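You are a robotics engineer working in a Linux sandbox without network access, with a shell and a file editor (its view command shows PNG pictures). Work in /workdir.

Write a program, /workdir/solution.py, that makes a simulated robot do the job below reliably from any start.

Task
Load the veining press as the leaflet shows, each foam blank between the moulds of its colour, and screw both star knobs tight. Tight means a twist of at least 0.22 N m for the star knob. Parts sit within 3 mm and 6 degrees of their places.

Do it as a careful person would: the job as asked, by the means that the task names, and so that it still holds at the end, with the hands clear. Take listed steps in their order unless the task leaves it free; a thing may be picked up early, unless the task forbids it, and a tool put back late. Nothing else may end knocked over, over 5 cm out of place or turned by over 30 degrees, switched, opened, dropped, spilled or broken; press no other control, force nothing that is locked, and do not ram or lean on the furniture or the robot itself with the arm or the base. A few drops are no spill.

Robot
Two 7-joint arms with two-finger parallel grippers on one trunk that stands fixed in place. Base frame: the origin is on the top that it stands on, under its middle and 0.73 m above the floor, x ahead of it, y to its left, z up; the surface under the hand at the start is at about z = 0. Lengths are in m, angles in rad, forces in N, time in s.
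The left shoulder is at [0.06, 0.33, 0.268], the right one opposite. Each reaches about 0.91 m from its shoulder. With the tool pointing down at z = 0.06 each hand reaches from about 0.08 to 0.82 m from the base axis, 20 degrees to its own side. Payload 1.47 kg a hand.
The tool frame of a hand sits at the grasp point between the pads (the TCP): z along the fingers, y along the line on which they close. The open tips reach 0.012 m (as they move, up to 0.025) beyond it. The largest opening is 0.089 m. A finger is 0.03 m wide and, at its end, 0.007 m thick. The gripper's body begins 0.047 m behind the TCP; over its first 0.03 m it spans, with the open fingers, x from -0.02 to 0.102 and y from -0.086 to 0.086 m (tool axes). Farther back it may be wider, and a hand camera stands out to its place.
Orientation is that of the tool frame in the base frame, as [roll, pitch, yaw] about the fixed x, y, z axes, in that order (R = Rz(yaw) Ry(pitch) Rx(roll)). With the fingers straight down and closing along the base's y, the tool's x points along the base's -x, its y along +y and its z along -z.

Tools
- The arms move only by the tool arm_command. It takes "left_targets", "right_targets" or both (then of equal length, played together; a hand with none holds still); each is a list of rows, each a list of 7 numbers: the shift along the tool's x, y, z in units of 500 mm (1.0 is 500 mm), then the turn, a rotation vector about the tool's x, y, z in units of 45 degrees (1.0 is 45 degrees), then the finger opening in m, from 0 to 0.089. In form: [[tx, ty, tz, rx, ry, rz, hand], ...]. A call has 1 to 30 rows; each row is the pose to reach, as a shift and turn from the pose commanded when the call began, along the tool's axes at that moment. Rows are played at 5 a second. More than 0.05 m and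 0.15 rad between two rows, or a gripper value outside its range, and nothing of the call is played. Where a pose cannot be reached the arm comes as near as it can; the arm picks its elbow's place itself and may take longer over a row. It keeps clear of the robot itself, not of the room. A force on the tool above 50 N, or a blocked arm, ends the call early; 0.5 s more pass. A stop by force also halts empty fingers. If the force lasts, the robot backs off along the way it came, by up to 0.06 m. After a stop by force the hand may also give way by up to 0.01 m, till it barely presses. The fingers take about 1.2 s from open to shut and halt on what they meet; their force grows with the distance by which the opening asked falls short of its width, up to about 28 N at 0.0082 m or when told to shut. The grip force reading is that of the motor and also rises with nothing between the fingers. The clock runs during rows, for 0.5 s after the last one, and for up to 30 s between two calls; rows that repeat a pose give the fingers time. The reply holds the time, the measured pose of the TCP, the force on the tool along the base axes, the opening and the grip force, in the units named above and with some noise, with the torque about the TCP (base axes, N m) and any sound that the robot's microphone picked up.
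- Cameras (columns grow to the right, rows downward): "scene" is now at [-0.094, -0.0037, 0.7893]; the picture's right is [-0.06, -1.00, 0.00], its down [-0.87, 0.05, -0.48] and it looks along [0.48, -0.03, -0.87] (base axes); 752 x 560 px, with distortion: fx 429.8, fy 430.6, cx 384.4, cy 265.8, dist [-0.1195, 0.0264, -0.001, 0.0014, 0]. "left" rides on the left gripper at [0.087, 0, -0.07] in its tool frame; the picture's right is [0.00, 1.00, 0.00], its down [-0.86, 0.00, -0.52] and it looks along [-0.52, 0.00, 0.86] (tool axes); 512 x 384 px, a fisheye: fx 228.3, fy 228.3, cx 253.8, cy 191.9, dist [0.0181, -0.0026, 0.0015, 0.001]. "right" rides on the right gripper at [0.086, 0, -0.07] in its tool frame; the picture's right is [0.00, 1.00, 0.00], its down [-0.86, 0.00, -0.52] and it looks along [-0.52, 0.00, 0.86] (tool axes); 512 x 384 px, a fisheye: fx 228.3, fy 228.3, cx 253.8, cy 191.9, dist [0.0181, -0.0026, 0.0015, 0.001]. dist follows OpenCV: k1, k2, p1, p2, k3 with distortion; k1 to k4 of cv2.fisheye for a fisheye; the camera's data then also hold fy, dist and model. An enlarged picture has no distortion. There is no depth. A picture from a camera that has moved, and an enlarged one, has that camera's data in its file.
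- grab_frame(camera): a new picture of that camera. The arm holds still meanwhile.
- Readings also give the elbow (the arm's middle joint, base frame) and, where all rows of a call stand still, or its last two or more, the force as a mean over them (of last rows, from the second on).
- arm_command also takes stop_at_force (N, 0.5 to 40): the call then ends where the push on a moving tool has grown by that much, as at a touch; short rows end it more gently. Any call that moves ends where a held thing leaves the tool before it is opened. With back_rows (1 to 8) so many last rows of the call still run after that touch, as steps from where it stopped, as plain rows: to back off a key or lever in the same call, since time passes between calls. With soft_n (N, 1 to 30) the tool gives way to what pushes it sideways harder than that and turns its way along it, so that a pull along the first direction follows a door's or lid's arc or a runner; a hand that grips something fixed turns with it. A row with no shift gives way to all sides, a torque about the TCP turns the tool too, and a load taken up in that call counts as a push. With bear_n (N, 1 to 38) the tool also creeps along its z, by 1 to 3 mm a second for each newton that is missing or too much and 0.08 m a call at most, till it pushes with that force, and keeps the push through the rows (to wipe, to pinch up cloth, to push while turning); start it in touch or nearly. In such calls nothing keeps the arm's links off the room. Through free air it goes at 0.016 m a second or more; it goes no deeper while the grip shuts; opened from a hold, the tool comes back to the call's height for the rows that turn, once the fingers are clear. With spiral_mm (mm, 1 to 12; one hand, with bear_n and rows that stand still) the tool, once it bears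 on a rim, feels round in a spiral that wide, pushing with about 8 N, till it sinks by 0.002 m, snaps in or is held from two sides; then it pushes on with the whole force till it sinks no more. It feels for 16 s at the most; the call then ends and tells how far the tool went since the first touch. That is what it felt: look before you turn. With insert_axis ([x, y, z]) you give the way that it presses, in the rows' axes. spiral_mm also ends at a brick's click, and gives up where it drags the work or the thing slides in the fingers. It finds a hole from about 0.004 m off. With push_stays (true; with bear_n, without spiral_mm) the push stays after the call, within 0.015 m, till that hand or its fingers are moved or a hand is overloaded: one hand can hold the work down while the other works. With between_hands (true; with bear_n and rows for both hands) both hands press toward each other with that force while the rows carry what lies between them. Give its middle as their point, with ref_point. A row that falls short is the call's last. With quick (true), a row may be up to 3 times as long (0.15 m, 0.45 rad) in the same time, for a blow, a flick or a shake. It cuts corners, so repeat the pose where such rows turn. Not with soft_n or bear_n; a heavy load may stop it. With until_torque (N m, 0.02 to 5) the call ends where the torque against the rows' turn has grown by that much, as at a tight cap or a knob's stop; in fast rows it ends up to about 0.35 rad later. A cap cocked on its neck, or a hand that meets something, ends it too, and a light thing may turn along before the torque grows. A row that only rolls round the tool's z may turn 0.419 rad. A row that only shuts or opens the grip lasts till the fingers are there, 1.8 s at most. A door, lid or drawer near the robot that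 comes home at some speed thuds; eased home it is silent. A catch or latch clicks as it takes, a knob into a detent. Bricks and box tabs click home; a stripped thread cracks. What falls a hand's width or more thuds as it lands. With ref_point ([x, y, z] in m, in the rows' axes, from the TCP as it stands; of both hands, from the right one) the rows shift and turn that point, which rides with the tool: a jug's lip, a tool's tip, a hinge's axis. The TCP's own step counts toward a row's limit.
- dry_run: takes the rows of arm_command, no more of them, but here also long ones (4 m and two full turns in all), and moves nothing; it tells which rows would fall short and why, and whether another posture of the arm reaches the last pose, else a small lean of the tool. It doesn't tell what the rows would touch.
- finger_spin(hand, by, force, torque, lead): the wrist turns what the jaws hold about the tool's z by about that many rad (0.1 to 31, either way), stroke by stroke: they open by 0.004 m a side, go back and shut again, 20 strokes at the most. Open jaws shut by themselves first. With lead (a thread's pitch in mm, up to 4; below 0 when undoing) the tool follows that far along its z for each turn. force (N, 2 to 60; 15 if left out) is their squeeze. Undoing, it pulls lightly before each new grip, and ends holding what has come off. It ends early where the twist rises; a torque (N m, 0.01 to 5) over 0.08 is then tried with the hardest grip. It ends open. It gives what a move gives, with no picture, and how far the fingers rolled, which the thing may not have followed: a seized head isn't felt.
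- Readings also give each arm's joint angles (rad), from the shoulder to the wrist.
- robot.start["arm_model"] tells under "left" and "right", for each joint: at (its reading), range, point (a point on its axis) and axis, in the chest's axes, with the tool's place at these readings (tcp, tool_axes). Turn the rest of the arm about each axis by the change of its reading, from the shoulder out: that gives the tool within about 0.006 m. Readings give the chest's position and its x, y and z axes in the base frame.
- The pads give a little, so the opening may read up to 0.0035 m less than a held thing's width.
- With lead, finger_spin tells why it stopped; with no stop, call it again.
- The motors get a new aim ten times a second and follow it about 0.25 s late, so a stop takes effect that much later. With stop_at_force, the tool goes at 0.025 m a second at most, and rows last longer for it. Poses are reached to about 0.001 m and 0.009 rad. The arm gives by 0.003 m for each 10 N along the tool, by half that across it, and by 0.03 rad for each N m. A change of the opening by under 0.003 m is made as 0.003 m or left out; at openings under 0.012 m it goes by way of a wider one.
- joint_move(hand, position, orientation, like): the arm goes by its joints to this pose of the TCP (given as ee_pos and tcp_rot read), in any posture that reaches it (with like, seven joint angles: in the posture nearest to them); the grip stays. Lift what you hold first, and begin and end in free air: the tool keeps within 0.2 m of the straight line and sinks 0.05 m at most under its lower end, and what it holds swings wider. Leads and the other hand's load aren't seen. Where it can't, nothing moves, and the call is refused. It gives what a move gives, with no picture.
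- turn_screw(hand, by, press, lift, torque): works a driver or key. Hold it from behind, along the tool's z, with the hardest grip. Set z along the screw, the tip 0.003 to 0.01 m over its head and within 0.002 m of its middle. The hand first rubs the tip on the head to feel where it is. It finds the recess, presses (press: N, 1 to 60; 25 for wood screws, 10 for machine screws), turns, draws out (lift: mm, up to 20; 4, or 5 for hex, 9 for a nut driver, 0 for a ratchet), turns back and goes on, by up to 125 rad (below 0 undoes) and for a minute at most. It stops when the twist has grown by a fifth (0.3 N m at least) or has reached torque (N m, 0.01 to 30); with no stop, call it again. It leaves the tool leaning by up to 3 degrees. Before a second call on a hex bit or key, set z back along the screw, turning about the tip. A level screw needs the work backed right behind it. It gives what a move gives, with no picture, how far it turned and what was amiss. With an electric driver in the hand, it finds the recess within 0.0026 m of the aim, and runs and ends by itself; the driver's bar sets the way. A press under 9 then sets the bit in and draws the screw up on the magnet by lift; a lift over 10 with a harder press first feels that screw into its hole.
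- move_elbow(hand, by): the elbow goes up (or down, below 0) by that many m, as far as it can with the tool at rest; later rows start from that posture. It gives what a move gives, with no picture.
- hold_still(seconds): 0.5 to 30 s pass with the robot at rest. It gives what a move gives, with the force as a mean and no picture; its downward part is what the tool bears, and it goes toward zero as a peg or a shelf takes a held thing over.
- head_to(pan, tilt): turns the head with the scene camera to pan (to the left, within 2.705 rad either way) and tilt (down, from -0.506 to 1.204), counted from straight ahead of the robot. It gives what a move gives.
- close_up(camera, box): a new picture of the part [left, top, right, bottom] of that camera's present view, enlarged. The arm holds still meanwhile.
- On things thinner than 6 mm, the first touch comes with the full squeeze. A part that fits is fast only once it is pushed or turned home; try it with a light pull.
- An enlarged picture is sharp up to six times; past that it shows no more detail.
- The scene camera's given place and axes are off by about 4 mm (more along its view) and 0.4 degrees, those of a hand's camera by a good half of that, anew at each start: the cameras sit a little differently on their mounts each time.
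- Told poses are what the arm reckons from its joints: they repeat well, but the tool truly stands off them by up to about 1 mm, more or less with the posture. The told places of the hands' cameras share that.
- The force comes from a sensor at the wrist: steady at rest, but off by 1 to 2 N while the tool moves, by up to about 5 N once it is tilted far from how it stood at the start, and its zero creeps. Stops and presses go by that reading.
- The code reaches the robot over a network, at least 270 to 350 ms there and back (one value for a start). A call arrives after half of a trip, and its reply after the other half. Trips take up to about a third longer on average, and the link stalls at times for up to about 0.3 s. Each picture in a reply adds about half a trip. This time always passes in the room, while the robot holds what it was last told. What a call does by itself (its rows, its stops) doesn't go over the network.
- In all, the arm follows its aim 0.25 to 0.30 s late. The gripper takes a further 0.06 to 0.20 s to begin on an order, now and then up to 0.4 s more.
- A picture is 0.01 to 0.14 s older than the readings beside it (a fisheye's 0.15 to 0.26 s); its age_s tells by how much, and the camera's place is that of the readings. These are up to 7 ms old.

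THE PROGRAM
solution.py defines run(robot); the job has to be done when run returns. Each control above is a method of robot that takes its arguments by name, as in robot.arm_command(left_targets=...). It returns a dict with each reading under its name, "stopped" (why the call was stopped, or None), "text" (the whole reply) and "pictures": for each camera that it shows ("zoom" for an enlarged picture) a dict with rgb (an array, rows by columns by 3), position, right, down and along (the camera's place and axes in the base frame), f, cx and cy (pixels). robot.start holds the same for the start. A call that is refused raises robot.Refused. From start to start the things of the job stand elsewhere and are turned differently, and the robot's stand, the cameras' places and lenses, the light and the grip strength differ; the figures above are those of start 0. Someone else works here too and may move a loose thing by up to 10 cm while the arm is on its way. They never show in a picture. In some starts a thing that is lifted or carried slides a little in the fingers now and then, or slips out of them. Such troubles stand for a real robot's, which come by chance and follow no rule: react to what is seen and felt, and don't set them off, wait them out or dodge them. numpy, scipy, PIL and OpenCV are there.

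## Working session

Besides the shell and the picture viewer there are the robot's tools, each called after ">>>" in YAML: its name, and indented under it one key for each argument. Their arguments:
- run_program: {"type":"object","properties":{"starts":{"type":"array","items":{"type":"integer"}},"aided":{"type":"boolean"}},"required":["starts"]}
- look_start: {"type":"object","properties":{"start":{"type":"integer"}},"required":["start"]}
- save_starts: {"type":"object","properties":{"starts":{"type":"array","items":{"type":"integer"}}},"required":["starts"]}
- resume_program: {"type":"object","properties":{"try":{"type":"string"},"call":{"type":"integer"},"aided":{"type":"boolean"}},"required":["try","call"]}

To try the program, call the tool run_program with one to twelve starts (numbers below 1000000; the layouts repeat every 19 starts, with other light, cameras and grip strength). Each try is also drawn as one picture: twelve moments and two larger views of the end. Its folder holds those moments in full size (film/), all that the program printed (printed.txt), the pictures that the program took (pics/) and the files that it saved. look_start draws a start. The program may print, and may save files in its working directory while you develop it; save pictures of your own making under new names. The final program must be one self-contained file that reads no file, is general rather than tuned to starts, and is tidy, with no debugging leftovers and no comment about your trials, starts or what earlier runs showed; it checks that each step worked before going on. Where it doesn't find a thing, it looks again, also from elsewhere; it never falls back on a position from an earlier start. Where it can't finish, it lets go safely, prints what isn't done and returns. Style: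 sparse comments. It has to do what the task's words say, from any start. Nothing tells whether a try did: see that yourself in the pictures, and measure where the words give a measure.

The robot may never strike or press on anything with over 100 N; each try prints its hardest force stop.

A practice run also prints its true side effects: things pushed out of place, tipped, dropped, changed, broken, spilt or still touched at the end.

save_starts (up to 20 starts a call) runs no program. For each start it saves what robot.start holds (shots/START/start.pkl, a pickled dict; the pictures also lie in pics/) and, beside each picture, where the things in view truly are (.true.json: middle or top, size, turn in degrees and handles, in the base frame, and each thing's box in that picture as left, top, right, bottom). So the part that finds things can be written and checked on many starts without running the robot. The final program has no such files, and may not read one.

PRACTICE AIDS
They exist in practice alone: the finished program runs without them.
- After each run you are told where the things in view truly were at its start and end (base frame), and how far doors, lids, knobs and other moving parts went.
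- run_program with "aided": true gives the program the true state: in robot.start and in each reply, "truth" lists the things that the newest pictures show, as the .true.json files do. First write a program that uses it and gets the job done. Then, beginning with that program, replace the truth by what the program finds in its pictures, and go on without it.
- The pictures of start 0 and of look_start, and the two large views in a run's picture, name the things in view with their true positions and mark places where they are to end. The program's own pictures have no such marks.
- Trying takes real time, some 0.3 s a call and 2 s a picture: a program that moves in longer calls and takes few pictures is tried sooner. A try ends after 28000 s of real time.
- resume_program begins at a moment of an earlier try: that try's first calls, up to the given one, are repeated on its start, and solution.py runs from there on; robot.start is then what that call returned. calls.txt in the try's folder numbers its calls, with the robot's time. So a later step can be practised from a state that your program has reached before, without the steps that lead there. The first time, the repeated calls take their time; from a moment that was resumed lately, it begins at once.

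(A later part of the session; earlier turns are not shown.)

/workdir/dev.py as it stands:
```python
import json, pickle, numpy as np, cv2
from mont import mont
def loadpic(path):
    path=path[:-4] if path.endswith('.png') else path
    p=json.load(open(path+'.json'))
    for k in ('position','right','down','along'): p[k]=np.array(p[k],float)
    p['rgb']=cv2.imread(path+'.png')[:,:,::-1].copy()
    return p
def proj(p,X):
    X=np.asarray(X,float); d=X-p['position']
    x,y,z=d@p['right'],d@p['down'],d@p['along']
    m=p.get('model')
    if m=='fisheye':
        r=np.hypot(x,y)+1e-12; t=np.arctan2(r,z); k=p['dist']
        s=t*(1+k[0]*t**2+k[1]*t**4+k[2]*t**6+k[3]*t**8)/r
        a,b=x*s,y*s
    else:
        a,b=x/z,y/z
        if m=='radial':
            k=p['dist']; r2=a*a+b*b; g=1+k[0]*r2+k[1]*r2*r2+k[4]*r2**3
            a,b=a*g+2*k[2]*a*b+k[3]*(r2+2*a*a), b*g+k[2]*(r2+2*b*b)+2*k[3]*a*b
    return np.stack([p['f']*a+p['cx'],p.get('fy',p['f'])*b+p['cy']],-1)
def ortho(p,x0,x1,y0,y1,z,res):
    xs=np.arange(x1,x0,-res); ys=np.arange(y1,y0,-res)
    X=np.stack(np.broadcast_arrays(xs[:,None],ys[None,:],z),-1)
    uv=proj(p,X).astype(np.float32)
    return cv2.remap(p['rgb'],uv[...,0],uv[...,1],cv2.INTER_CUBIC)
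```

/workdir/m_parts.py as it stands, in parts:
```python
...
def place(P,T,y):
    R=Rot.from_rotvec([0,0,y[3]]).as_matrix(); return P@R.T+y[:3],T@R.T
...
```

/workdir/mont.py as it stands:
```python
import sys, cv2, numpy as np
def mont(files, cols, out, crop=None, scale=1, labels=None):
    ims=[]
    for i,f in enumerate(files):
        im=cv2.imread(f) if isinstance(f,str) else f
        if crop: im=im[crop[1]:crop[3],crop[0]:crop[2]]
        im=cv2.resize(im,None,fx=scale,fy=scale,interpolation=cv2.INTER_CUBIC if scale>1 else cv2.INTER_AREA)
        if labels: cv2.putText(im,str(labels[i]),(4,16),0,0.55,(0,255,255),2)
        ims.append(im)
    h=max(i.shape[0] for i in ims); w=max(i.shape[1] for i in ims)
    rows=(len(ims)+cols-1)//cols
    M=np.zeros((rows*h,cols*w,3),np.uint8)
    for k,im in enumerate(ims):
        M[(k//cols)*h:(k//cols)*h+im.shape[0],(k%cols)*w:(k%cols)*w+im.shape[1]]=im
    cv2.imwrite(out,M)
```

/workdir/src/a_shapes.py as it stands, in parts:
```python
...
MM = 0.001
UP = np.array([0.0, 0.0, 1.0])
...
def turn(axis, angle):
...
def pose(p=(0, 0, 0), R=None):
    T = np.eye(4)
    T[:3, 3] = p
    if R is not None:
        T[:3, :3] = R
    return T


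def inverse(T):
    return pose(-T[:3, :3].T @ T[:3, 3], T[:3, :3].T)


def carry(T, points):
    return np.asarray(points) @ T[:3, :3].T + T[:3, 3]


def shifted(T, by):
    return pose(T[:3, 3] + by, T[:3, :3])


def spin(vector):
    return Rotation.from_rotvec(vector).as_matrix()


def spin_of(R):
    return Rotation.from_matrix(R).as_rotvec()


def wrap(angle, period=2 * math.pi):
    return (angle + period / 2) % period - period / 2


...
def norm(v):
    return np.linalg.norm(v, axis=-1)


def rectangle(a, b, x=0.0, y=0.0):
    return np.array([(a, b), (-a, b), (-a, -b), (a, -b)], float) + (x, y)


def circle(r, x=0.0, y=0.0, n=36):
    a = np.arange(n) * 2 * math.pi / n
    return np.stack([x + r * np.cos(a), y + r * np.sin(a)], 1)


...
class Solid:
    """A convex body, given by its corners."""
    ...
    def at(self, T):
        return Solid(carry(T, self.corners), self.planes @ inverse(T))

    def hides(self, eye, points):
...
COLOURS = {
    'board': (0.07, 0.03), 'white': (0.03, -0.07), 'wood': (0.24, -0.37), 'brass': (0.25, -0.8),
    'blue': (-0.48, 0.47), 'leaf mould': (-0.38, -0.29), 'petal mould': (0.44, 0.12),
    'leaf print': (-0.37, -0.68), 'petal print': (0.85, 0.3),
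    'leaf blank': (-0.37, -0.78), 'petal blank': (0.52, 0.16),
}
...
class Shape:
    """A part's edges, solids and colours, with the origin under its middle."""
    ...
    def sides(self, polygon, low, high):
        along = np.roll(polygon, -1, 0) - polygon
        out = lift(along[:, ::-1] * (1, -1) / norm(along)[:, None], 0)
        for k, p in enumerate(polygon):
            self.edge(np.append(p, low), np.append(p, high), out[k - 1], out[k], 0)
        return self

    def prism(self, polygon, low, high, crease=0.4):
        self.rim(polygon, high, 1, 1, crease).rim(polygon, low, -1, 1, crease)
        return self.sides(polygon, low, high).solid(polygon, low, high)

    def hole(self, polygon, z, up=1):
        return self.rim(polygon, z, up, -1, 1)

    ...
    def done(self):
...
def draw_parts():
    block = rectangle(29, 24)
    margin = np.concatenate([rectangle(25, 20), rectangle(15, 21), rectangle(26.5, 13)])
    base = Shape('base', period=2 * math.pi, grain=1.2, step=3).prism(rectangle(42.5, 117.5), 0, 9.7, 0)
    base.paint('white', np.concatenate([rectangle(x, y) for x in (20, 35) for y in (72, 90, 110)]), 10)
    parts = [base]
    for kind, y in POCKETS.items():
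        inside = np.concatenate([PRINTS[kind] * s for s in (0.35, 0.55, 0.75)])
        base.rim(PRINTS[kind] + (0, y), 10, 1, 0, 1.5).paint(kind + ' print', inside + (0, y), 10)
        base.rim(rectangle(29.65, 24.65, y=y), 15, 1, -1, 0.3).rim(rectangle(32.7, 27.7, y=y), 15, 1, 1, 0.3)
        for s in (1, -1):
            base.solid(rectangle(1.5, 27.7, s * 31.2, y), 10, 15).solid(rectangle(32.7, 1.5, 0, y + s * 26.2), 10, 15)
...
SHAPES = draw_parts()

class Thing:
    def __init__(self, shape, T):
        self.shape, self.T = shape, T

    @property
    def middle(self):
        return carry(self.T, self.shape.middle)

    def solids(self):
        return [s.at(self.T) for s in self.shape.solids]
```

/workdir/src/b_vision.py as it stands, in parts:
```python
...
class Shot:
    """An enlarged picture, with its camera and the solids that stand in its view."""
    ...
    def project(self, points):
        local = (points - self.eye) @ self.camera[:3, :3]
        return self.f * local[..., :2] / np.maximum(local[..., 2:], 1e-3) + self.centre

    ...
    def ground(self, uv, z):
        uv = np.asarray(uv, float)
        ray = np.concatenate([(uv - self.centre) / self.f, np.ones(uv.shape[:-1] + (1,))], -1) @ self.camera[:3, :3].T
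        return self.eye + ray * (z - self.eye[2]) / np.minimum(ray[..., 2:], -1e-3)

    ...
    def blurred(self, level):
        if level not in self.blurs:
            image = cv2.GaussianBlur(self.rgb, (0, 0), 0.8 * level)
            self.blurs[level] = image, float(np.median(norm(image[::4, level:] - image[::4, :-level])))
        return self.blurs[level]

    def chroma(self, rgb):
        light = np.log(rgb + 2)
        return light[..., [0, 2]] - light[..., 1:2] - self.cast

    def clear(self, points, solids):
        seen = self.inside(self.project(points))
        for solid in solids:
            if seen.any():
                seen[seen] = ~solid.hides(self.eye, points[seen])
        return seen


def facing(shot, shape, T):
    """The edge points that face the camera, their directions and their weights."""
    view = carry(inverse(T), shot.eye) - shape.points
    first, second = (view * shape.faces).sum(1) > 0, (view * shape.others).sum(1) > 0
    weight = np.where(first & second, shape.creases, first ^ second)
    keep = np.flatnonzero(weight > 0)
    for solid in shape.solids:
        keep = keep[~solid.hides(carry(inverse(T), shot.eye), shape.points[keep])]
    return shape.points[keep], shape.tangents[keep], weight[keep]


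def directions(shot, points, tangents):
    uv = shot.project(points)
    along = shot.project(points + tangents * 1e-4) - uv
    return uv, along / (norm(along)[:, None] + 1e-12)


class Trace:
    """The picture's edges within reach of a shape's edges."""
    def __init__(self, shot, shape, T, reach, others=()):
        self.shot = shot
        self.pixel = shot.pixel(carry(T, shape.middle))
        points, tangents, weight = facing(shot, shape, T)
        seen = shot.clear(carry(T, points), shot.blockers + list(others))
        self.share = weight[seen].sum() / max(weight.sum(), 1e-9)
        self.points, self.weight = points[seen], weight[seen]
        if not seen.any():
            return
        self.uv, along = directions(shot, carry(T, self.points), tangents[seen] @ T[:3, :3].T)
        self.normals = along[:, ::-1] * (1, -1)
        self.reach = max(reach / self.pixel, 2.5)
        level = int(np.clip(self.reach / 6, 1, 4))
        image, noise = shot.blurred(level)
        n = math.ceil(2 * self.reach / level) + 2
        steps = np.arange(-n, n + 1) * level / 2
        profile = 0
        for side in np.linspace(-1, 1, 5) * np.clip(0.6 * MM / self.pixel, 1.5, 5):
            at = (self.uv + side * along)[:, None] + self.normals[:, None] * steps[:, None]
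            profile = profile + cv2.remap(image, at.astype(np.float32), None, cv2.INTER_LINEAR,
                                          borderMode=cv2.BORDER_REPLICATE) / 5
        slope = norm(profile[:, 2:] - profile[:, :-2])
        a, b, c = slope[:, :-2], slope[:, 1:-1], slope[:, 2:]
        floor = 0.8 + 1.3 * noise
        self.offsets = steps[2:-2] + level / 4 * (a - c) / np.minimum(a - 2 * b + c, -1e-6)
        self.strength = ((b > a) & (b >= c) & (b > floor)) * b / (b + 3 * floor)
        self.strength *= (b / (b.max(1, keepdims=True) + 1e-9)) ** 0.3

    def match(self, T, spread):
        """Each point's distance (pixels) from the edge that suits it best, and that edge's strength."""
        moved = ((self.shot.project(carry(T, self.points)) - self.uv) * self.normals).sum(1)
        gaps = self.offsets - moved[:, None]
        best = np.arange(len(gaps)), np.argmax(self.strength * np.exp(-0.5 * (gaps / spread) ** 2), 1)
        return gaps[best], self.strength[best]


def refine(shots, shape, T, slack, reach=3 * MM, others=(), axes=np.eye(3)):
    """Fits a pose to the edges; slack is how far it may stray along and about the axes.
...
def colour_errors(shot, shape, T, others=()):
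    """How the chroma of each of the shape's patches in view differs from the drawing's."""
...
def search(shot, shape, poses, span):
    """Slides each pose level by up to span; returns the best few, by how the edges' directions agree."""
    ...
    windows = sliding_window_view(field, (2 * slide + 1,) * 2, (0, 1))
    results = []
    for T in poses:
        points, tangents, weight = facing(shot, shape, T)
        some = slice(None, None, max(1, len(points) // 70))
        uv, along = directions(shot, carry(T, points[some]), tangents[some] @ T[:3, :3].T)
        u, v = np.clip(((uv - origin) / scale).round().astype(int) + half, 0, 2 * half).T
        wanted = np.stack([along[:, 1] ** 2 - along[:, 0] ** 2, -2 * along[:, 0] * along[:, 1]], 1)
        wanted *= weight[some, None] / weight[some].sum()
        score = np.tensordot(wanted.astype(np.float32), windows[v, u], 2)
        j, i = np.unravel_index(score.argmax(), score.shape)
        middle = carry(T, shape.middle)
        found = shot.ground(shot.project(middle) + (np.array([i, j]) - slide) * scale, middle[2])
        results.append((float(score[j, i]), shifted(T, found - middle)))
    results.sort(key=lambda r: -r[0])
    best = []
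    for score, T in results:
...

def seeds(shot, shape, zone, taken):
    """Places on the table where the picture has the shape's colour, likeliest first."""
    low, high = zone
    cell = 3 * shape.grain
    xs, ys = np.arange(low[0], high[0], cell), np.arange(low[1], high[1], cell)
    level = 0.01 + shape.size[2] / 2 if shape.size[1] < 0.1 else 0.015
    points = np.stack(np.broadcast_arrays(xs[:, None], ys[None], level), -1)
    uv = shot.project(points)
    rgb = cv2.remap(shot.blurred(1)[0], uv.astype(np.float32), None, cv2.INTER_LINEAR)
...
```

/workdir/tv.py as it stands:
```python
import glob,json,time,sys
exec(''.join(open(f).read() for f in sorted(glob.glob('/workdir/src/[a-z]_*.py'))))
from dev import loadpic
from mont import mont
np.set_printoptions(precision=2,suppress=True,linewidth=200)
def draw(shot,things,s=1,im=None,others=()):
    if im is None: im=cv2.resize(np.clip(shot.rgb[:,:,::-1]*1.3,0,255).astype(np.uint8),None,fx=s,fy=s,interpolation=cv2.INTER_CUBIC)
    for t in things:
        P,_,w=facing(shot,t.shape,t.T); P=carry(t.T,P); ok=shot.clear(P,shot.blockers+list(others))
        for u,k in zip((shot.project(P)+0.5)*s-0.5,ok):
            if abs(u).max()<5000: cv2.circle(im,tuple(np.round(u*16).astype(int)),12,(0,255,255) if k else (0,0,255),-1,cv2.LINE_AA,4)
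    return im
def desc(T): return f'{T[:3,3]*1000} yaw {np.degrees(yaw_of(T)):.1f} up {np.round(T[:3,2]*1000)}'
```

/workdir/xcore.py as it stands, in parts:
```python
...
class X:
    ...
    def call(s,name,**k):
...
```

```bash
cd /workdir && python - <<'E'
import re
s=open('src/b_vision.py').read()
s=s.replace('''def facing(shot, shape, T):
    """The edge points that face the camera, their directions and their weights."""
    view = carry(inverse(T), shot.eye) - shape.points
    first, second = (view * shape.faces).sum(1) > 0, (view * shape.others).sum(1) > 0
    weight = np.where(first & second, shape.creases, first ^ second)
    keep = np.flatnonzero(weight > 0)
    for solid in shape.solids:
        keep = keep[~solid.hides(carry(inverse(T), shot.eye), shape.points[keep])]
    return shape.points[keep], shape.tangents[keep], weight[keep]
''','''def facing(shot, shape, T, about=None):
    """The edge points that face the camera (all, or about so many), their directions and weights."""
    eye = carry(inverse(T), shot.eye)
    view = eye - shape.points
    first, second = (view * shape.faces).sum(1) > 0, (view * shape.others).sum(1) > 0
    weight = np.where(first & second, shape.creases, first ^ second)
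    keep = np.flatnonzero(weight > 0)
    if about:
        keep = keep[::max(1, len(keep) // about)]
    else:
        for solid in shape.solids:
            keep = keep[~solid.hides(eye, shape.points[keep])]
    return shape.points[keep], shape.tangents[keep], weight[keep]
''')
s=s.replace('''        points, tangents, weight = facing(shot, shape, T)
        some = slice(None, None, max(1, len(points) // 70))
        uv, along = directions(shot, carry(T, points[some]), tangents[some] @ T[:3, :3].T)
''','''        points, tangents, weight = facing(shot, shape, T, 70)
        uv, along = directions(shot, carry(T, points), tangents @ T[:3, :3].T)
''').replace("wanted *= weight[some, None] / weight[some].sum()","wanted *= weight[:, None] / weight.sum()")
s=s.replace('''        self.strength = ((b > a) & (b >= c) & (b > floor)) * b / (b + 3 * floor)
''','''        padded = np.pad(slope, ((0, 0), (5, 5)))
        sharp = b > 1.35 * np.minimum(padded[:, :-12], padded[:, 12:])
        self.strength = ((b > a) & (b >= c) & (b > floor) & sharp) * b / (b + 3 * floor)
''')
s=s[:s.index('def seeds(')]+'''def likeness(shot, shape, points):
    """How well the picture's colour at these places suits the shape."""
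    uv = shot.project(points)
    inside = shot.inside(uv)
    rgb = cv2.remap(shot.blurred(1)[0], uv.astype(np.float32), None, cv2.INTER_LINEAR)
    first = shape.paints[0][0]
    width = 0.09 if first in ('white', 'board') else 0.17
    like = np.max([np.exp(-0.5 * (norm(shot.chroma(rgb) - COLOURS[c]) / width) ** 2) for c, _ in shape.paints], 0)
    if first in ('white', 'board') and inside.any():
        light = rgb.mean(2)
        dark, bright = np.percentile(light[inside], (10, 99))
        like *= (light > dark + 0.3 * (bright - dark)) == (first == 'white')
    return like * inside


def search_span(shape):
    return max(0.016, 0.22 * shape.size[1])


def lying(shape, middle, R):
    """The pose of a shape with its middle at that place."""
    return pose(middle - R @ shape.middle, R)


def rest_poses(shot, shape, seed, floor):
    rests = [(np.eye(3), shape.period)]
    if shape.name == 'sleeve':
        rests.append((turn(1, math.pi / 2), math.pi))
    for R, period in rests:
        middle = shot.ground(shot.project(seed), floor + np.ptp(shape.corners @ R[2]) / 2)
        n = max(1, math.ceil(period * shape.radius / (4.5 * shape.grain)))
        yield [lying(shape, middle, turn(2, period * (k / n - 0.5)) @ R) for k in range(n)]


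def judge(shot, shape, T, others=()):
    """Refines a guess; returns its merit (0 where it is not this shape) and its pose."""
    near = norm(T[:3, 3] - shot.eye) < 0.45
    tilt = 0.15 if near or shape.name == 'bar' else 0.03
    slack = [0.01, 0.01, 0.008 if near else 0.002, tilt, tilt, 0.2]
    T, found, share = refine([shot], shape, T, slack, max(3 * MM, 4 * shape.grain), others)
    if shape.name == 'bar':
        T, found, share = refine([shot], shape, T, slack, 4 * shape.grain, others)
    errors = colour_errors(shot, shape, T, others)
    if share < 0.55 or found < 0.72 or not len(errors):
        return 0.0, T
    if norm(errors[0]) > 0.26 or norm(errors - errors[0]).max() > 0.3:
        return 0.0, T
    return found * (0.8 + 0.2 * share), T


def track(shot, thing, span=0.014, others=()):
    """Finds a thing again near its last place; returns the merit and the pose."""
    shape, best = thing.shape, judge(shot, thing.shape, thing.T, others)
    if best[0] < 0.9:
        turns = np.arange(-3, 4) * 4 * shape.grain / shape.radius
        poses = [lying(shape, thing.middle, turn(2, a) @ thing.T[:3, :3]) for a in turns]
        for _, T in search(shot, shape, poses, span)[:2]:
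            best = max(best, judge(shot, shape, T, others), key=lambda r: r[0])
    return best


def detect(shot, shape, zone, taken, floor=0.009):
    """All that look like this shape in the zone, beside the things taken, as (merit, thing)."""
    low, high = zone
    cell, level = 3 * shape.grain, floor + min(shape.size[2] / 2, 0.016 if shape.radius < 0.1 else 0.006)
    xs, ys = np.arange(low[0], high[0], cell), np.arange(low[1], high[1], cell)
    points = np.stack(np.broadcast_arrays(xs[:, None], ys[None], level), -1)
    like = likeness(shot, shape, points)

    def cover(image, thing):
        for solid in thing.solids():
            corners = shot.ground(shot.project(solid.corners), level)[:, :2]
            cv2.fillConvexPoly(image, cv2.convexHull(((corners - low) / cell)[:, ::-1].round().astype(np.int32)), 0)

    for thing in taken:
        cover(like, thing)
    untried, found = np.ones_like(like), []
    for _ in range(30):
        heat = cv2.GaussianBlur(like, (0, 0), max(shape.size[:2]) / 4 / cell, borderType=cv2.BORDER_CONSTANT) * untried
        i, j = np.unravel_index(heat.argmax(), heat.shape)
        if heat[i, j] < 0.25 * min(shape.size[:2]) / max(shape.size[:2]):
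            break
        cv2.circle(untried, (int(j), int(i)), round(search_span(shape) / cell), 0, -1)
        results = [judge(shot, shape, T) + (score,) for poses in rest_poses(shot, shape, points[i, j], floor)
                   for score, T in search(shot, shape, poses, search_span(shape)) if score > 0.4]
        results = [(merit * min(1, 0.5 + 0.7 * score), Thing(shape, T)) for merit, T, score in results]
        merit, thing = max(results, key=lambda r: r[0], default=(0, None))
        if merit > 0.72:
            found.append((merit, thing))
            if merit > 0.85:
                cover(like, thing)
    return found

'''
open('src/b_vision.py','w').write(s)
s=open('src/a_shapes.py').read()
s=s.replace("Shape('base', period=2 * math.pi, grain=1.2, step=3)","Shape('base', grain=1.5, step=3)")
s=s.replace('''class Thing:
    def __init__(self, shape, T):
        self.shape, self.T = shape, T

    @property
    def middle(self):
        return carry(self.T, self.shape.middle)

    def solids(self):
        return [s.at(self.T) for s in self.shape.solids]
''','''class Thing:
    def __init__(self, shape, T):
        self.shape, self.T = shape, T

    @property
    def middle(self):
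        return carry(self.T, self.shape.middle)

    def solids(self):
        return [s.at(self.T) for s in self.shape.solids]

    def shadows(self):
        """The solids with all the room under them: what a hand coming from above has to miss."""
        return [Solid(np.concatenate([s.corners, s.corners - 0.2 * UP])) for s in self.solids()]


def clearance(points, solids, most=0.02):
    low, high = points.min(0) - most, points.max(0) + most
    for solid in solids:
        if (solid.corners.max(0) > low).all() and (solid.corners.min(0) < high).all():
            most = min(most, (points @ solid.planes[:, :3].T + solid.planes[:, 3]).max(1).min())
    return most
''')
open('src/a_shapes.py','w').write(s)
E
cat > src/c_arm.py <<'E'

# ---------------------------------------------------------------- the arms

SHOULDER = np.array([0.06, 0.33, 0.2679])
UPPER_ARM, FOREARM = np.array([0.0525, 0, 0.293]), np.array([-0.0775, 0, 0.3425])
WRIST, TOOL = np.array([-0.076, 0, 0.097]), 0.1498
HALF_TURN, DOWN = np.diag([-1.0, -1.0, 1.0]), np.diag([-1.0, 1.0, -1.0])
WIDEST = 0.089
HAND_BALLS = np.array([(0, 0, -0.2, 0.05), (0, 0, -0.12, 0.055), (0, 0.045, -0.065, 0.04), (0, -0.045, -0.065, 0.04),
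                       (0.087, 0, -0.08, 0.03), (-0.04, 0, -0.1, 0.03), (0, 0.035, 0, 0.028), (0, -0.035, 0, 0.028)])
BALL_RADII = np.append([0.062, 0.05, 0.05, 0.058, 0.058, 0.055, 0.05, 0.05, 0.05], HAND_BALLS[:, 3])


class Trouble(Exception):
    """A step did not work; it may on another attempt."""


def downward(p, yaw=0.0):
    """A tool pose with the fingers down; at yaw 0 the camera is on the robot's side."""
    return pose(p, turn(2, yaw) @ DOWN)


def tip_depth(opening):
    return math.sqrt(0.055 ** 2 - (opening / 2 - 0.009) ** 2) - 0.0299


def box_points(xs, ys, zs, step):
    axes = [np.linspace(a, b, math.ceil(abs(b - a) / step) + 1) for a, b in (xs, ys, zs)]
    return np.stack(np.meshgrid(*axes), -1).reshape(-1, 3)


FINGER = ((0, 7), (4, 7.5), (8, 8.5), (14, 11), (20, 13), (30, 17), (40, 21), (50, 27), (60, 34), (75, 48))
BODY = np.concatenate([box_points((-0.021, 0.021), (-0.05, 0.05), (-0.042, -0.042), 0.007),
                       box_points((-0.038, 0.038), (-0.055, 0.055), (-0.062, -0.062), 0.01),
                       box_points((0.03, 0.108), (-0.022, 0.022), (-0.06, -0.06), 0.008),
                       box_points((0.108, 0.108), (-0.022, 0.022), (-0.1, -0.06), 0.015),
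                       box_points((-0.062, -0.062), (-0.035, 0.035), (-0.12, -0.078), 0.012),
                       box_points((-0.06, 0.06), (-0.06, 0.06), (-0.2, -0.12), 0.04)])


def finger_points(opening, side, step=0.0055):
    return np.concatenate([box_points((-0.016, 0.016), side * (opening / 2 + np.array([0, thick * MM])),
                                      [tip_depth(opening) - up * MM] * 2, step) for up, thick in FINGER])


def hand_points(opening):
    return np.concatenate([finger_points(opening, 1), finger_points(opening, -1), BODY])


def hand_solids(opening):
    palm = Solid(box_points((-0.022, 0.022), (-0.06, 0.06), (-0.08, -0.041), 1))
    return [Solid(finger_points(opening - 0.002, side, 1)) for side in (1, -1)] + [palm]


def links(side, q):
    """The tool's place and axes and the balls that enclose the arm, for rows of joint angles."""
    shoulder = SHOULDER * (1, -side, 1)
    R2 = turn(2, side * q[:, 0]) @ turn(1, q[:, 1])
    R3 = R2 @ turn(2, side * q[:, 2])
    R4 = R3 @ turn(1, q[:, 3])
    R6 = R4 @ turn(2, side * q[:, 4]) @ turn(1, q[:, 5])
    R = R6 @ turn(2, side * q[:, 6]) @ HALF_TURN
    elbow = shoulder + R3 @ UPPER_ARM
    wrist = elbow + R4 @ FOREARM
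    tcp = wrist + R6 @ WRIST + R[..., 2] * TOOL
    housing = elbow - side * 0.075 * R4[..., 1]
    balls = [shoulder + side * 0.07 * R2[..., 1], 0.6 * shoulder + 0.4 * elbow, 0.3 * shoulder + 0.7 * elbow,
             elbow, housing, 0.7 * housing + 0.3 * wrist, 0.35 * housing + 0.65 * wrist,
             wrist + 0.04 * R6[..., 1], wrist - 0.04 * R6[..., 1]]
    return tcp, R, np.stack(balls + [tcp + R @ b for b in HAND_BALLS[:, :3]], 1)


def solutions(side, T):
    """The joint angles that reach a tool pose, in steps of the last joint."""
    q7 = np.linspace(-2.9, 2.9, 233)
    R6 = T[:3, :3] @ HALF_TURN @ turn(2, -side * q7)
    d = T[:3, 3] - T[:3, 2] * TOOL - R6 @ WRIST - SHOULDER * (1, -side, 1)
    a, b = norm(UPPER_ARM), norm(FOREARM)
    straight = math.atan2(UPPER_ARM[0], UPPER_ARM[2]) - math.atan2(FOREARM[0], FOREARM[2])
    rows = []
    with np.errstate(invalid='ignore'):
        q4 = straight + np.arccos((norm(d) ** 2 - a * a - b * b) / (2 * a * b))
        d4 = turn(1, -q4) @ UPPER_ARM + FOREARM
        d6 = np.einsum('nji,nj->ni', R6, d)
        for bend, lean in itertools.product((1, -1), repeat=2):
            q6 = wrap(bend * np.arccos(d4[:, 2] / np.hypot(d6[:, 0], d6[:, 2])) - np.arctan2(d6[:, 0], d6[:, 2]))
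            d5 = np.einsum('nij,nj->ni', turn(1, q6), d6)
            q5 = wrap(np.arctan2(0, d4[:, 0]) - np.arctan2(d5[:, 1], d5[:, 0]))
            R3 = R6 @ turn(1, -q6) @ turn(2, -q5) @ turn(1, -q4)
            rows.append(np.stack([side * np.arctan2(lean * R3[:, 1, 2], lean * R3[:, 0, 2]),
                                  lean * np.arccos(R3[:, 2, 2].clip(-1, 1)),
                                  side * np.arctan2(lean * R3[:, 2, 1], -lean * R3[:, 2, 0]), q4, side * q5, q6, q7], 1))
    q = np.concatenate(rows)
    q = q[np.isfinite(q).all(1)]
    return q[(q > (-2.6, -1.7, -2.0, 0.55, -2.8, -1.5, -3)).all(1) & (q < (2.6, 1.7, 2.0, 3.08, 2.8, 2.9, 3)).all(1)]


def strain(q):
    """How far postures are from an easy one, with the elbow up and no joint near its end."""
    over = np.maximum(abs(q) - (1.5, 1.0, 0, 2.85, 0, 2.3, 2.2), 0)
    return over ** 2 @ (3, 2, 0.7, 25, 0.2, 3, 4)


class Arm:
    def __init__(self, rig, name):
        self.rig, self.name, self.side = rig, name, 1 if name == 'right' else -1
        self.aim, self.opening = self.tool, min(self.width, WIDEST)
        self.correction = np.eye(4)
        self.held, self.held_width = None, 0.0
        picture = rig.robot.start['pictures'][name]
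        self.lens = picture
        self.mount = inverse(self.tool) @ Shot(picture).told

    def reading(self, key):
        return np.array(self.rig.state[f'{self.name}_{key}'], float)

    @property
    def tool(self):
        return pose(self.reading('ee_pos'), Rotation.from_euler('xyz', self.reading('tcp_rot')).as_matrix())

    @property
    def joints(self):
        return self.reading('joint angles')

    @property
    def width(self):
        return float(self.reading('gripper_width'))

    @property
    def other(self):
        return self.rig.arms['left' if self.name == 'right' else 'right']

    def room(self, q):
        """The least distance of each posture from the walls, the mast, the other arm and the arm's own foot."""
        balls = links(self.side, q)[2]
        low, high = self.rig.walls
        gaps = [np.minimum(balls - low, high - balls)[..., :2].min(2) - BALL_RADII,
                balls[:, :-2, 2] - BALL_RADII[:-2], norm(balls[..., :2]) - 0.06 - BALL_RADII]
        for side in (1, -1):
            foot = balls[:, 7:] - SHOULDER * (1, side, 1)
            foot[..., 2] = np.maximum(foot[..., 2], 0)
            gaps.append(norm(foot) - 0.06 - BALL_RADII[7:])
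        theirs = links(-self.side, self.other.joints[None])[2][0]
        gaps.append((norm(balls[:, :, None] - theirs) - BALL_RADII).min(2) - BALL_RADII)
        gaps.append((norm(balls[:, 9:, None] - balls[:, None, :3]) - BALL_RADII[:3]).min(2) - BALL_RADII[9:] + 0.015)
        return np.concatenate(gaps, 1).min(1)

    def posture(self, T, near=None):
        """The best joint angles for a tool pose and their cost; None where there are none."""
        q = solutions(self.side, T)
        if len(q):
            cost = strain(q) if near is None else 0.2 * strain(q) + 3 * norm(q - near) ** 2
            order = np.argsort(cost)[:160]
            q, room = q[order], self.room(q[order])
            cost = np.where(room > 0.012, cost[order] + 40 * np.maximum(0.035 - room, 0), np.inf)
            if np.isfinite(cost.min()):
                return q[cost.argmin()], cost.min()
        return None, np.inf

    def path_clear(self, start, end, solids):
        q = start + np.linspace(0, 1, max(6, math.ceil(abs(end - start).max() / 0.04)))[:, None] * (end - start)
        room = self.room(q)
        if room.min() < min(0.012, room[0] - 0.002):
            return False
        points = hand_points(self.opening)[::3]
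        if self.held:
            points = np.concatenate([points, carry(self.held.T, self.held.shape.points[::3])])
        gaps = [min(clearance(p, solids), p[:, 2].min() - 0.02)
                for p in (carry(pose(*link), points) for link in zip(*links(self.side, q)[:2]))]
        return min(gaps) > min(0.012, gaps[0] - 0.002, gaps[-1] - 0.002)

    def travel(self, T, near=None):
        """Goes by the joints to a pose in free air, over higher poses where the direct way is not clear."""
        goal = self.posture(T, near)[0]
        if goal is None:
            raise Trouble('a pose is out of reach')
        start, here, solids = self.joints, self.tool, self.rig.obstacles()
        home = downward((0.36, -self.side * 0.2, 0.26), self.side * math.pi / 2)
        rise, fall = shifted(here, 0.1 * UP), shifted(T, 0.1 * UP)
        for vias in ([], [(rise, start)], [(fall, goal)], [(rise, start), (fall, goal)], [(home, None)],
                     [(rise, start), (home, None), (fall, goal)]):
            route = [(V, self.posture(V, like)[0]) for V, like in vias] + [(T, goal)]
            postures = [start] + [q for _, q in route]
            if all(q is not None for q in postures) and all(
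                    self.path_clear(a, b, solids) for a, b in zip(postures, postures[1:])):
                break
        else:
            raise Trouble('there is no clear way')
        for V, q in route:
            stop = self.rig.call('joint_move', hand=self.name, position=V[:3, 3].tolist(), like=q.tolist(),
                                 orientation=Rotation.from_matrix(V[:3, :3]).as_euler('xyz').tolist())['stopped']
            self.aim = self.tool
            self.check_hold()
            if stop or norm(self.aim[:3, 3] - V[:3, 3]) > 0.006:
                raise Trouble(f'the {self.name} arm did not arrive: {stop}')

    def row(self, T, opening=None):
        step = inverse(self.aim) @ T
        return [*(step[:3, 3] / 0.5).tolist(), *(spin_of(step[:3, :3]) / (math.pi / 4)).tolist(),
                float(self.opening if opening is None else opening)]

    def play(self, rows, end, **options):
        """Plays rows that lead to the pose end; returns why they stopped, or None."""
        stop = self.rig.call('arm_command', **{self.name + '_targets': rows}, **options)['stopped']
        miss = inverse(end) @ self.tool
        reached = not stop and norm(miss[:3, 3]) < 2.2 * MM and norm(spin_of(miss[:3, :3])) < 0.02
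        self.aim = end if reached else self.tool
        return stop

    def move(self, T, guard=None, gently=0.0, step=0.02):
        """Moves straight to a pose, the last stretch gently; returns whether something stopped it."""
        shift, twist = T[:3, 3] - self.aim[:3, 3], spin_of(T[:3, :3] @ self.aim[:3, :3].T)
        slow = min(gently / max(norm(shift), 1e-6), 1.0)
        n = max(math.ceil(max(norm(shift) / step, norm(twist) / 0.12) * (1 - slow)), int(slow < 1))
        shares = [(1 - slow) * k / n for k in range(1, n + 1)]
        n = min(math.ceil(slow * norm(shift) / (1.3 * MM)), 30 - n)
        shares += [1 - slow + slow * k / n for k in range(1, n + 1)]
        rows = [self.row(pose(self.aim[:3, 3] + s * shift, spin(s * twist) @ self.aim[:3, :3])) for s in shares or [1]]
        stop = self.play(rows, T, **({'stop_at_force': guard} if guard else {}))
        self.check_hold()
        if not stop and norm(self.tool[:3, 3] - T[:3, 3]) > 0.005:
            raise Trouble(f'the {self.name} arm fell short')
        return bool(stop)

    def grip(self, opening):
        self.opening = float(np.clip(opening, 0, WIDEST))
        self.play([self.row(self.aim)], self.aim)

    def check_hold(self):
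        if self.held and (self.width < self.held_width - 0.004 or self.reading('finger_force') < 2):
            name, self.held = self.held.shape.name, None
            raise Trouble(f'the {name} slipped out')

    def look(self, point, radius):
        """An enlarged picture of the ball of that radius round a point."""
        tool = self.tool
        x, y, z = local = carry(inverse(tool @ self.correction @ self.mount), point)
        off_axis = max(math.hypot(x, y), 1e-9)
        uv = self.lens['f'] * math.atan2(off_axis, z) / off_axis * local[:2] + (self.lens['cx'], self.lens['cy'])
        half = max(self.lens['f'] * math.atan(radius / norm(local)), 30)
        picture = self.rig.close_up(self.name, self.lens, uv, np.array([half, half]))
        blockers = [s.at(tool) for s in hand_solids(self.width)]
        return Shot(picture, tool @ self.correction @ inverse(tool), self.rig.casts[self.name], blockers)

E
cat > t2.py <<'E'
from tv import *
ims=[]
for f in ['runs/002_start0/pics/009_zoom','runs/002_start0/pics/010_zoom','runs/002_start0/pics/011_zoom']+['runs/003_start1/pics/%03d_zoom'%i for i in (4,10,16,92)]:
    s=Shot(loadpic(f)); th=[]; t0=time.time()
    for n,sh in sorted(SHAPES.items(),key=lambda k:'blank' in k[0]):
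        if n=='board': continue
        for m,t in detect(s,sh,(np.array([.1,-.55]),np.array([.54,.5])),th):
            print(f[-8:-5],n,round(m,2),desc(t.T)); th.append(t)
    print('time',round(time.time()-t0,1))
    ims.append(draw(s,th))
mont(ims,4,'m1.png',scale=.7)
E
python t2.py
```

```text
009 lower leaf mould 0.97 [297.31 336.83   6.77] yaw 162.4 up [  -4.    1. 1000.]
009 upper leaf mould 0.96 [279.29 253.91   8.97] yaw 20.8 up [   5.    9. 1000.]
009 lower petal mould 1.0 [385.33 358.44   6.36] yaw 0.3 up [   1.   -3. 1000.]
009 upper petal mould 0.99 [383.78 272.14   9.09] yaw 0.3 up [   2.   12. 1000.]
009 leaf blank 0.95 [289.99 195.09   8.95] yaw -0.4 up [  13.   15. 1000.]
009 petal blank 0.94 [391.12 195.68   9.01] yaw -0.4 up [  17.   16. 1000.]
time 6.1
010 base 0.94 [332.38   3.49   7.58] yaw 0.3 up [  10.    1. 1000.]
010 sleeve 1.0 [227.68 104.67   8.89] yaw 5.0 up [  -2.    1. 1000.]
010 sleeve 0.92 [190.55  36.37   8.92] yaw 8.2 up [   7.    5. 1000.]
time 1.4
011 washer 0.98 [ 391.42 -253.02    8.89] yaw -5.4 up [  -1.   -2. 1000.]
011 washer 0.99 [ 290.64 -253.44    8.88] yaw 7.1 up [   3.    2. 1000.]
011 knob 0.84 [ 379.17 -327.52    8.36] yaw -29.2 up [   3.   -0. 1000.]
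011 knob 0.87 [ 270.46 -318.04    8.15] yaw -30.2 up [   2.   -1. 1000.]
011 knob 0.83 [ 379.16 -327.51    8.38] yaw -29.1 up [   3.   -0. 1000.]
011 knob 0.84 [ 379.18 -327.53    8.34] yaw -29.2 up [   3.   -0. 1000.]
011 knob 0.84 [ 379.19 -327.54    8.33] yaw -29.2 up [   3.    0. 1000.]
011 knob 0.84 [ 379.17 -327.52    8.36] yaw -29.2 up [   3.   -0. 1000.]
011 knob 0.84 [ 379.17 -327.53    8.36] yaw -29.2 up [   3.   -0. 1000.]
time 1.7
004 base 0.84 [336.36   1.01   5.59] yaw -0.1 up [   0.    1. 1000.]
004 base 0.81 [336.35   1.01   5.6 ] yaw -0.1 up [   0.    1. 1000.]
004 base 0.78 [336.3    1.01   5.65] yaw -0.1 up [   6.    2. 1000.]
004 base 0.81 [336.35   1.01   5.59] yaw -0.1 up [   0.    1. 1000.]
time 7.2
010 base 0.85 [334.68   2.1    5.67] yaw -0.1 up [  -2.    5. 1000.]
010 base 0.77 [334.69   2.1    5.67] yaw -0.1 up [  -2.    5. 1000.]
010 leaf blank 0.93 [287.87 202.85   6.26] yaw -1.4 up [-21.  39. 999.]
010 petal blank 0.92 [391.92 198.81   9.11] yaw -0.5 up [  6.  39. 999.]
time 8.4
016 base 0.87 [333.32   0.91   5.66] yaw -0.1 up [  -0.    0. 1000.]
016 leaf blank 0.76 [284.68 196.81   8.97] yaw 0.7 up [-17.  45. 999.]
016 leaf blank 0.73 [284.95 196.69   9.16] yaw 2.1 up [ -9.  47. 999.]
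016 leaf blank 0.77 [284.81 196.65   9.14] yaw 0.8 up [-17.  46. 999.]
016 leaf blank 0.76 [284.9  196.54   9.27] yaw 0.8 up [-17.  46. 999.]
time 5.9
092 sleeve 1.0 [ 472.77 -139.63    6.2 ] yaw 3.6 up [  -4.    3. 1000.]
time 0.2
```

```bash
cd /workdir && cat >> tv.py <<'E'
def drawfit(shot,shape,T,s=2,others=(),im=None):
    if im is None: im=cv2.resize(np.clip(shot.rgb[:,:,::-1]*1.4,0,255).astype(np.uint8),None,fx=s,fy=s,interpolation=cv2.INTER_CUBIC)
    t=Trace(shot,shape,T,0.7*MM,others)
    if len(t.points)<1: return im
    tol=max(1.0,0.45*MM/t.pixel); g,st=t.match(T,tol)
    for u,gg,ss in zip((t.uv+0.5)*s-0.5,g,st):
        c=(0,0,255) if (ss==0 or abs(gg)>tol) else ((0,255,0) if abs(gg)<tol/2.5 else (0,255,255))
        cv2.circle(im,tuple(np.round(u*16).astype(int)),20,c,-1,cv2.LINE_AA,4)
    return im
E
python - <<'E'
from tv import *
ims=[]
for f,n,p,y in [('runs/003_start1/pics/004_zoom','base',(.336,.001,.006),0),('runs/002_start0/pics/011_zoom','knob',(.379,-.3275,.008),-.5),('runs/003_start1/pics/087_zoom','knob',(.389,-.3417,.0065),0),('runs/003_start1/pics/063_zoom','upper leaf mould',(.2769,.282,.0046),1.345)]:
    s=Shot(loadpic(f)); m,T=judge(s,SHAPES[n],pose(p,turn(2,y))); print(m)
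    im=drawfit(s,SHAPES[n],T,2 if '011' not in f else 5)
    if '011' in f: im=im[500:1524,2200:3224]
    ims.append(im)
mont(ims,2,'m1.png',scale=.8)
E
```

```text
0.9275653923541249
0.9726027397260274
0.9930555555555556
0.9814169570267132
```

View /workdir/m1.png

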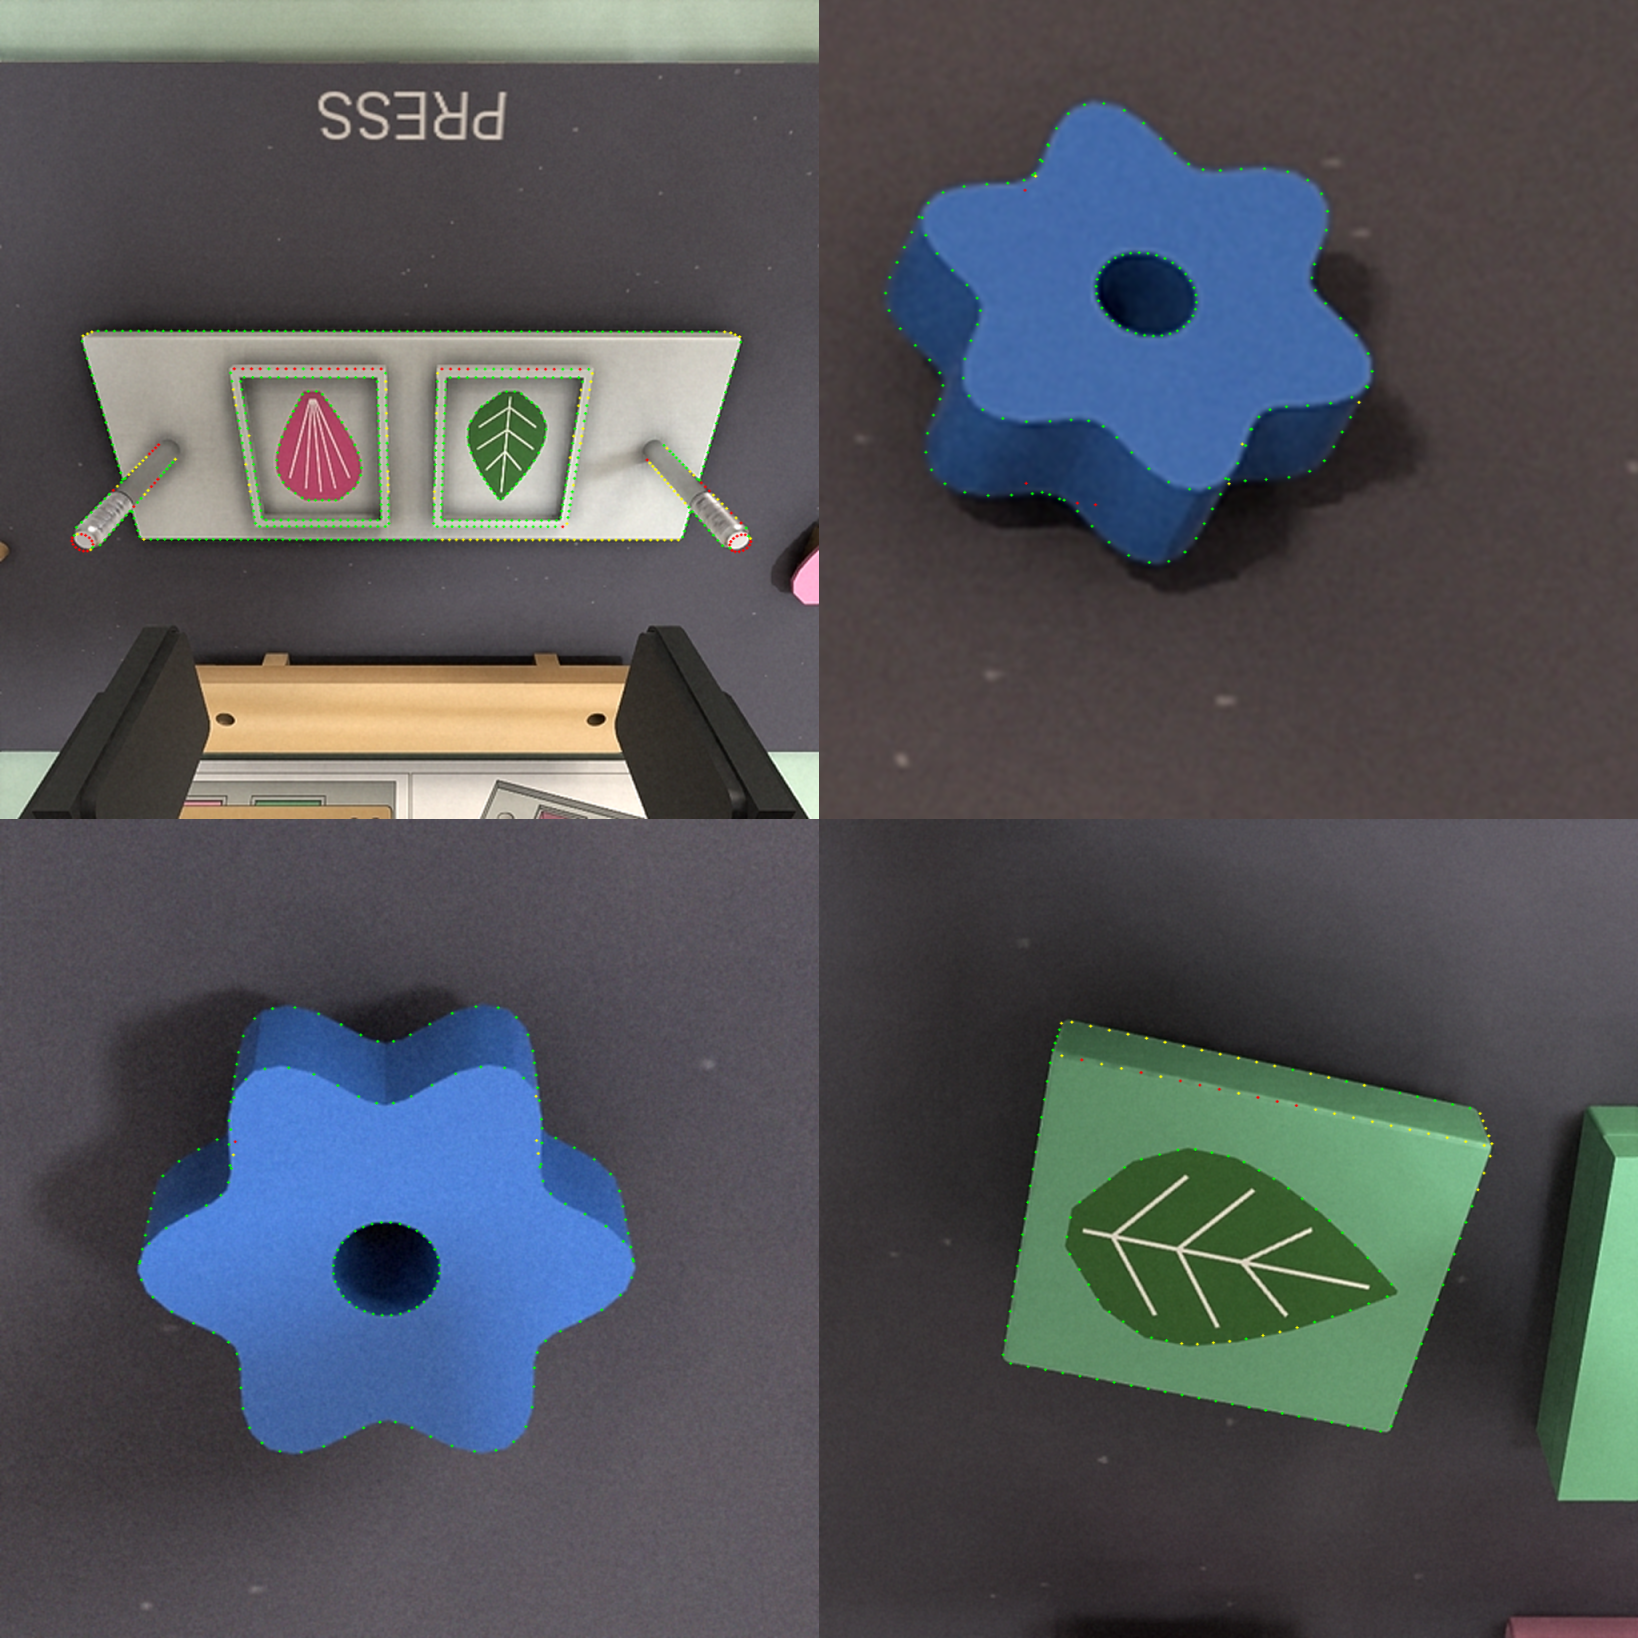

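```bash
cd /workdir && cat > mfit.py <<'E'
from tv import *
def visible(shot,sh,T):
    eye=carry(inverse(T),shot.eye); v=eye-sh.points
    a,b=(v*sh.faces).sum(1)>0,(v*sh.others).sum(1)>0
    return a,b
def mfit(make,x0,shots,Ts,names,tie=None):
    x=np.array(x0,float); Ts=list(Ts); sh0=make(x)
    for reach in (1.2,0.8,0.5):
        sh=make(x); obs=[]
        for i,s in enumerate(shots):
            Ts[i]=refine([s],sh,Ts[i],[.005]*3+[.02]*3,2*MM)[0]
            t=Trace(s,sh,Ts[i],reach*MM); g,st=t.match(Ts[i],t.reach*.6)
            idx=np.array([np.flatnonzero((sh.points==p).all(1))[0] for p in t.points])
            obs.append((idx,t.uv+t.normals*g[:,None],t.normals,np.sqrt(t.weight*st)*t.pixel*1000))
        def res(y):
            s2=make(y[:len(x)]); out=[(y[:len(x)]-x0)*0.05]
            assert len(s2.points)==len(sh.points)
            for i,(idx,uv,n,w) in enumerate(obs):
                d=y[len(x)+6*i:][:6]; T=Ts[i]@pose(d[:3]*MM,spin(d[3:]*0.01))
                out.append(((shots[i].project(carry(T,s2.points[idx]))-uv)*n).sum(1)*w)
                if tie: out.append(T[:2,2]/tie*0.3)
            return np.concatenate(out)
        r=least_squares(res,np.r_[x,np.zeros(6*len(shots))],loss='cauchy',f_scale=0.1,max_nfev=12); x=r.x[:len(x)]
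    print({n:round(float(v),2) for n,v in zip(names,x)},'med',np.median(abs(r.fun)).round(3))
    return x,Ts
class Fixed(Shape):
    def solid(self,*a):
        return self
    def edge(self,a,b,face,other,crease):
        k=len(self.ns); 
        n=self.N[k] if self.N else max(1,round(norm(b-a)/self.step)); self.ns.append(n)
        d=b-a; L=math.sqrt(d@d)
        for k in range(n): self.rows.append([*(a+d*(k+.5)/n)*MM,*d/L,*face,*other,crease])
def maker(like,fn):
    N=[]
    def make(x):
        s=Fixed(like.name,step=like.step,grain=like.grain*1000); s.N=list(N); s.ns=[]; fn(s,*x); s.solids=like.solids; N[:]=s.ns
        return s.done()
    return make
E
cat > t3.py <<'E'
from mfit import *
d='runs/003_start1/pics/%03d_zoom'
def fb(s,a,b,z0,z1,ri,ro,rz,sr1,sr2,tz,tr,sy,py):
    s.prism(rectangle(a,b),z0,z1,0)
    for kind,y in (('leaf',py),('petal',-py)):
        s.rim(PRINTS[kind]+(0,y),10,1,0,1.5); s.rim(rectangle(29+ri,24+ri,y=y),rz,1,-1,.3).rim(rectangle(29+ro,24+ro,y=y),rz,1,1,0)
    for y in (sy,-sy):
        s.sides(circle(sr1,y=y,n=24),14,54).sides(circle(sr2,y=y,n=24),62,76).rim(circle(tr,y=y,n=16),tz,1,1,1)
S=[Shot(loadpic(d%i)) for i in (4,10,16,22,28,34,5,6,11,35)]
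mk=maker(SHAPES['base'],fb)
Ts=[track(s,Thing(SHAPES['base'],pose((.334,.001,.006))))[1] for s in S]
x,Ts=mfit(mk,[42.5,117.5,0,9.7,.65,3.7,15,3.8,4,79,3,95,37],S,Ts,'a b z0 z1 ri ro rz sr1 sr2 tz tr sy py'.split())
ims=[drawfit(S[i],mk(x),Ts[i],4)[a:a+700,b:b+700] for i,a,b in ((0,900,100),(1,0,700),(3,0,700),(5,0,700))]
def fu(kind):
    def f(s,a,b,z0,z1):
        s.prism(rectangle(a,b),z0,z1).rim(PRINTS[kind],19,1,0,1.5)
    return f
for kind,ids,T in (('petal',(59,61),pose((.391,.271,.005))),('leaf',(63,66),pose((.2769,.282,.0046),turn(2,1.345)))):
    S=[Shot(loadpic(d%i)) for i in ids]; sh=SHAPES[f'upper {kind} mould']
    mfit(maker(sh,fu(kind)),[28.9,23.9,7,19],S,[track(s,Thing(sh,T))[1] for s in S],'a b z0 z1'.split(),tie=.003)
def fl(kind):
    def f(s,a,b,z0,z1):
        s.prism(rectangle(a,b),z0,z1).hole(CAVITIES[kind],18)
    return f
for kind,ids,T in (('petal',(54,56),pose((.391,.356,.005))),('leaf',(49,52),pose((.291,.356,.0046)))):
    S=[Shot(loadpic(d%i)) for i in ids]; sh=SHAPES[f'lower {kind} mould']
    mfit(maker(sh,fl(kind)),[29,24,0,18],S,[track(s,Thing(sh,T))[1] for s in S],'a b z0 z1'.split(),tie=.003)
mont(ims,4,'m1.png',scale=.7)
E
time python t3.py
```

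```text
{'a': 42.48, 'b': 117.6, 'z0': 0.64, 'z1': 9.08, 'ri': 0.7, 'ro': 3.79, 'rz': 14.81, 'sr1': 3.94, 'sr2': 4.04, 'tz': 77.2, 'tr': 2.85, 'sy': 95.11, 'py': 37.06} med 0.026
{'a': 28.96, 'b': 23.98, 'z0': 6.29, 'z1': 18.4} med 0.018
{'a': 28.94, 'b': 23.97, 'z0': 6.23, 'z1': 18.26} med 0.022
{'a': 29.02, 'b': 24.02, 'z0': 0.69, 'z1': 18.03} med 0.015
{'a': 29.02, 'b': 24.04, 'z0': 0.59, 'z1': 17.98} med 0.011
real	0m54.434s
user	0m57.445s
sys	0m0.376s
```

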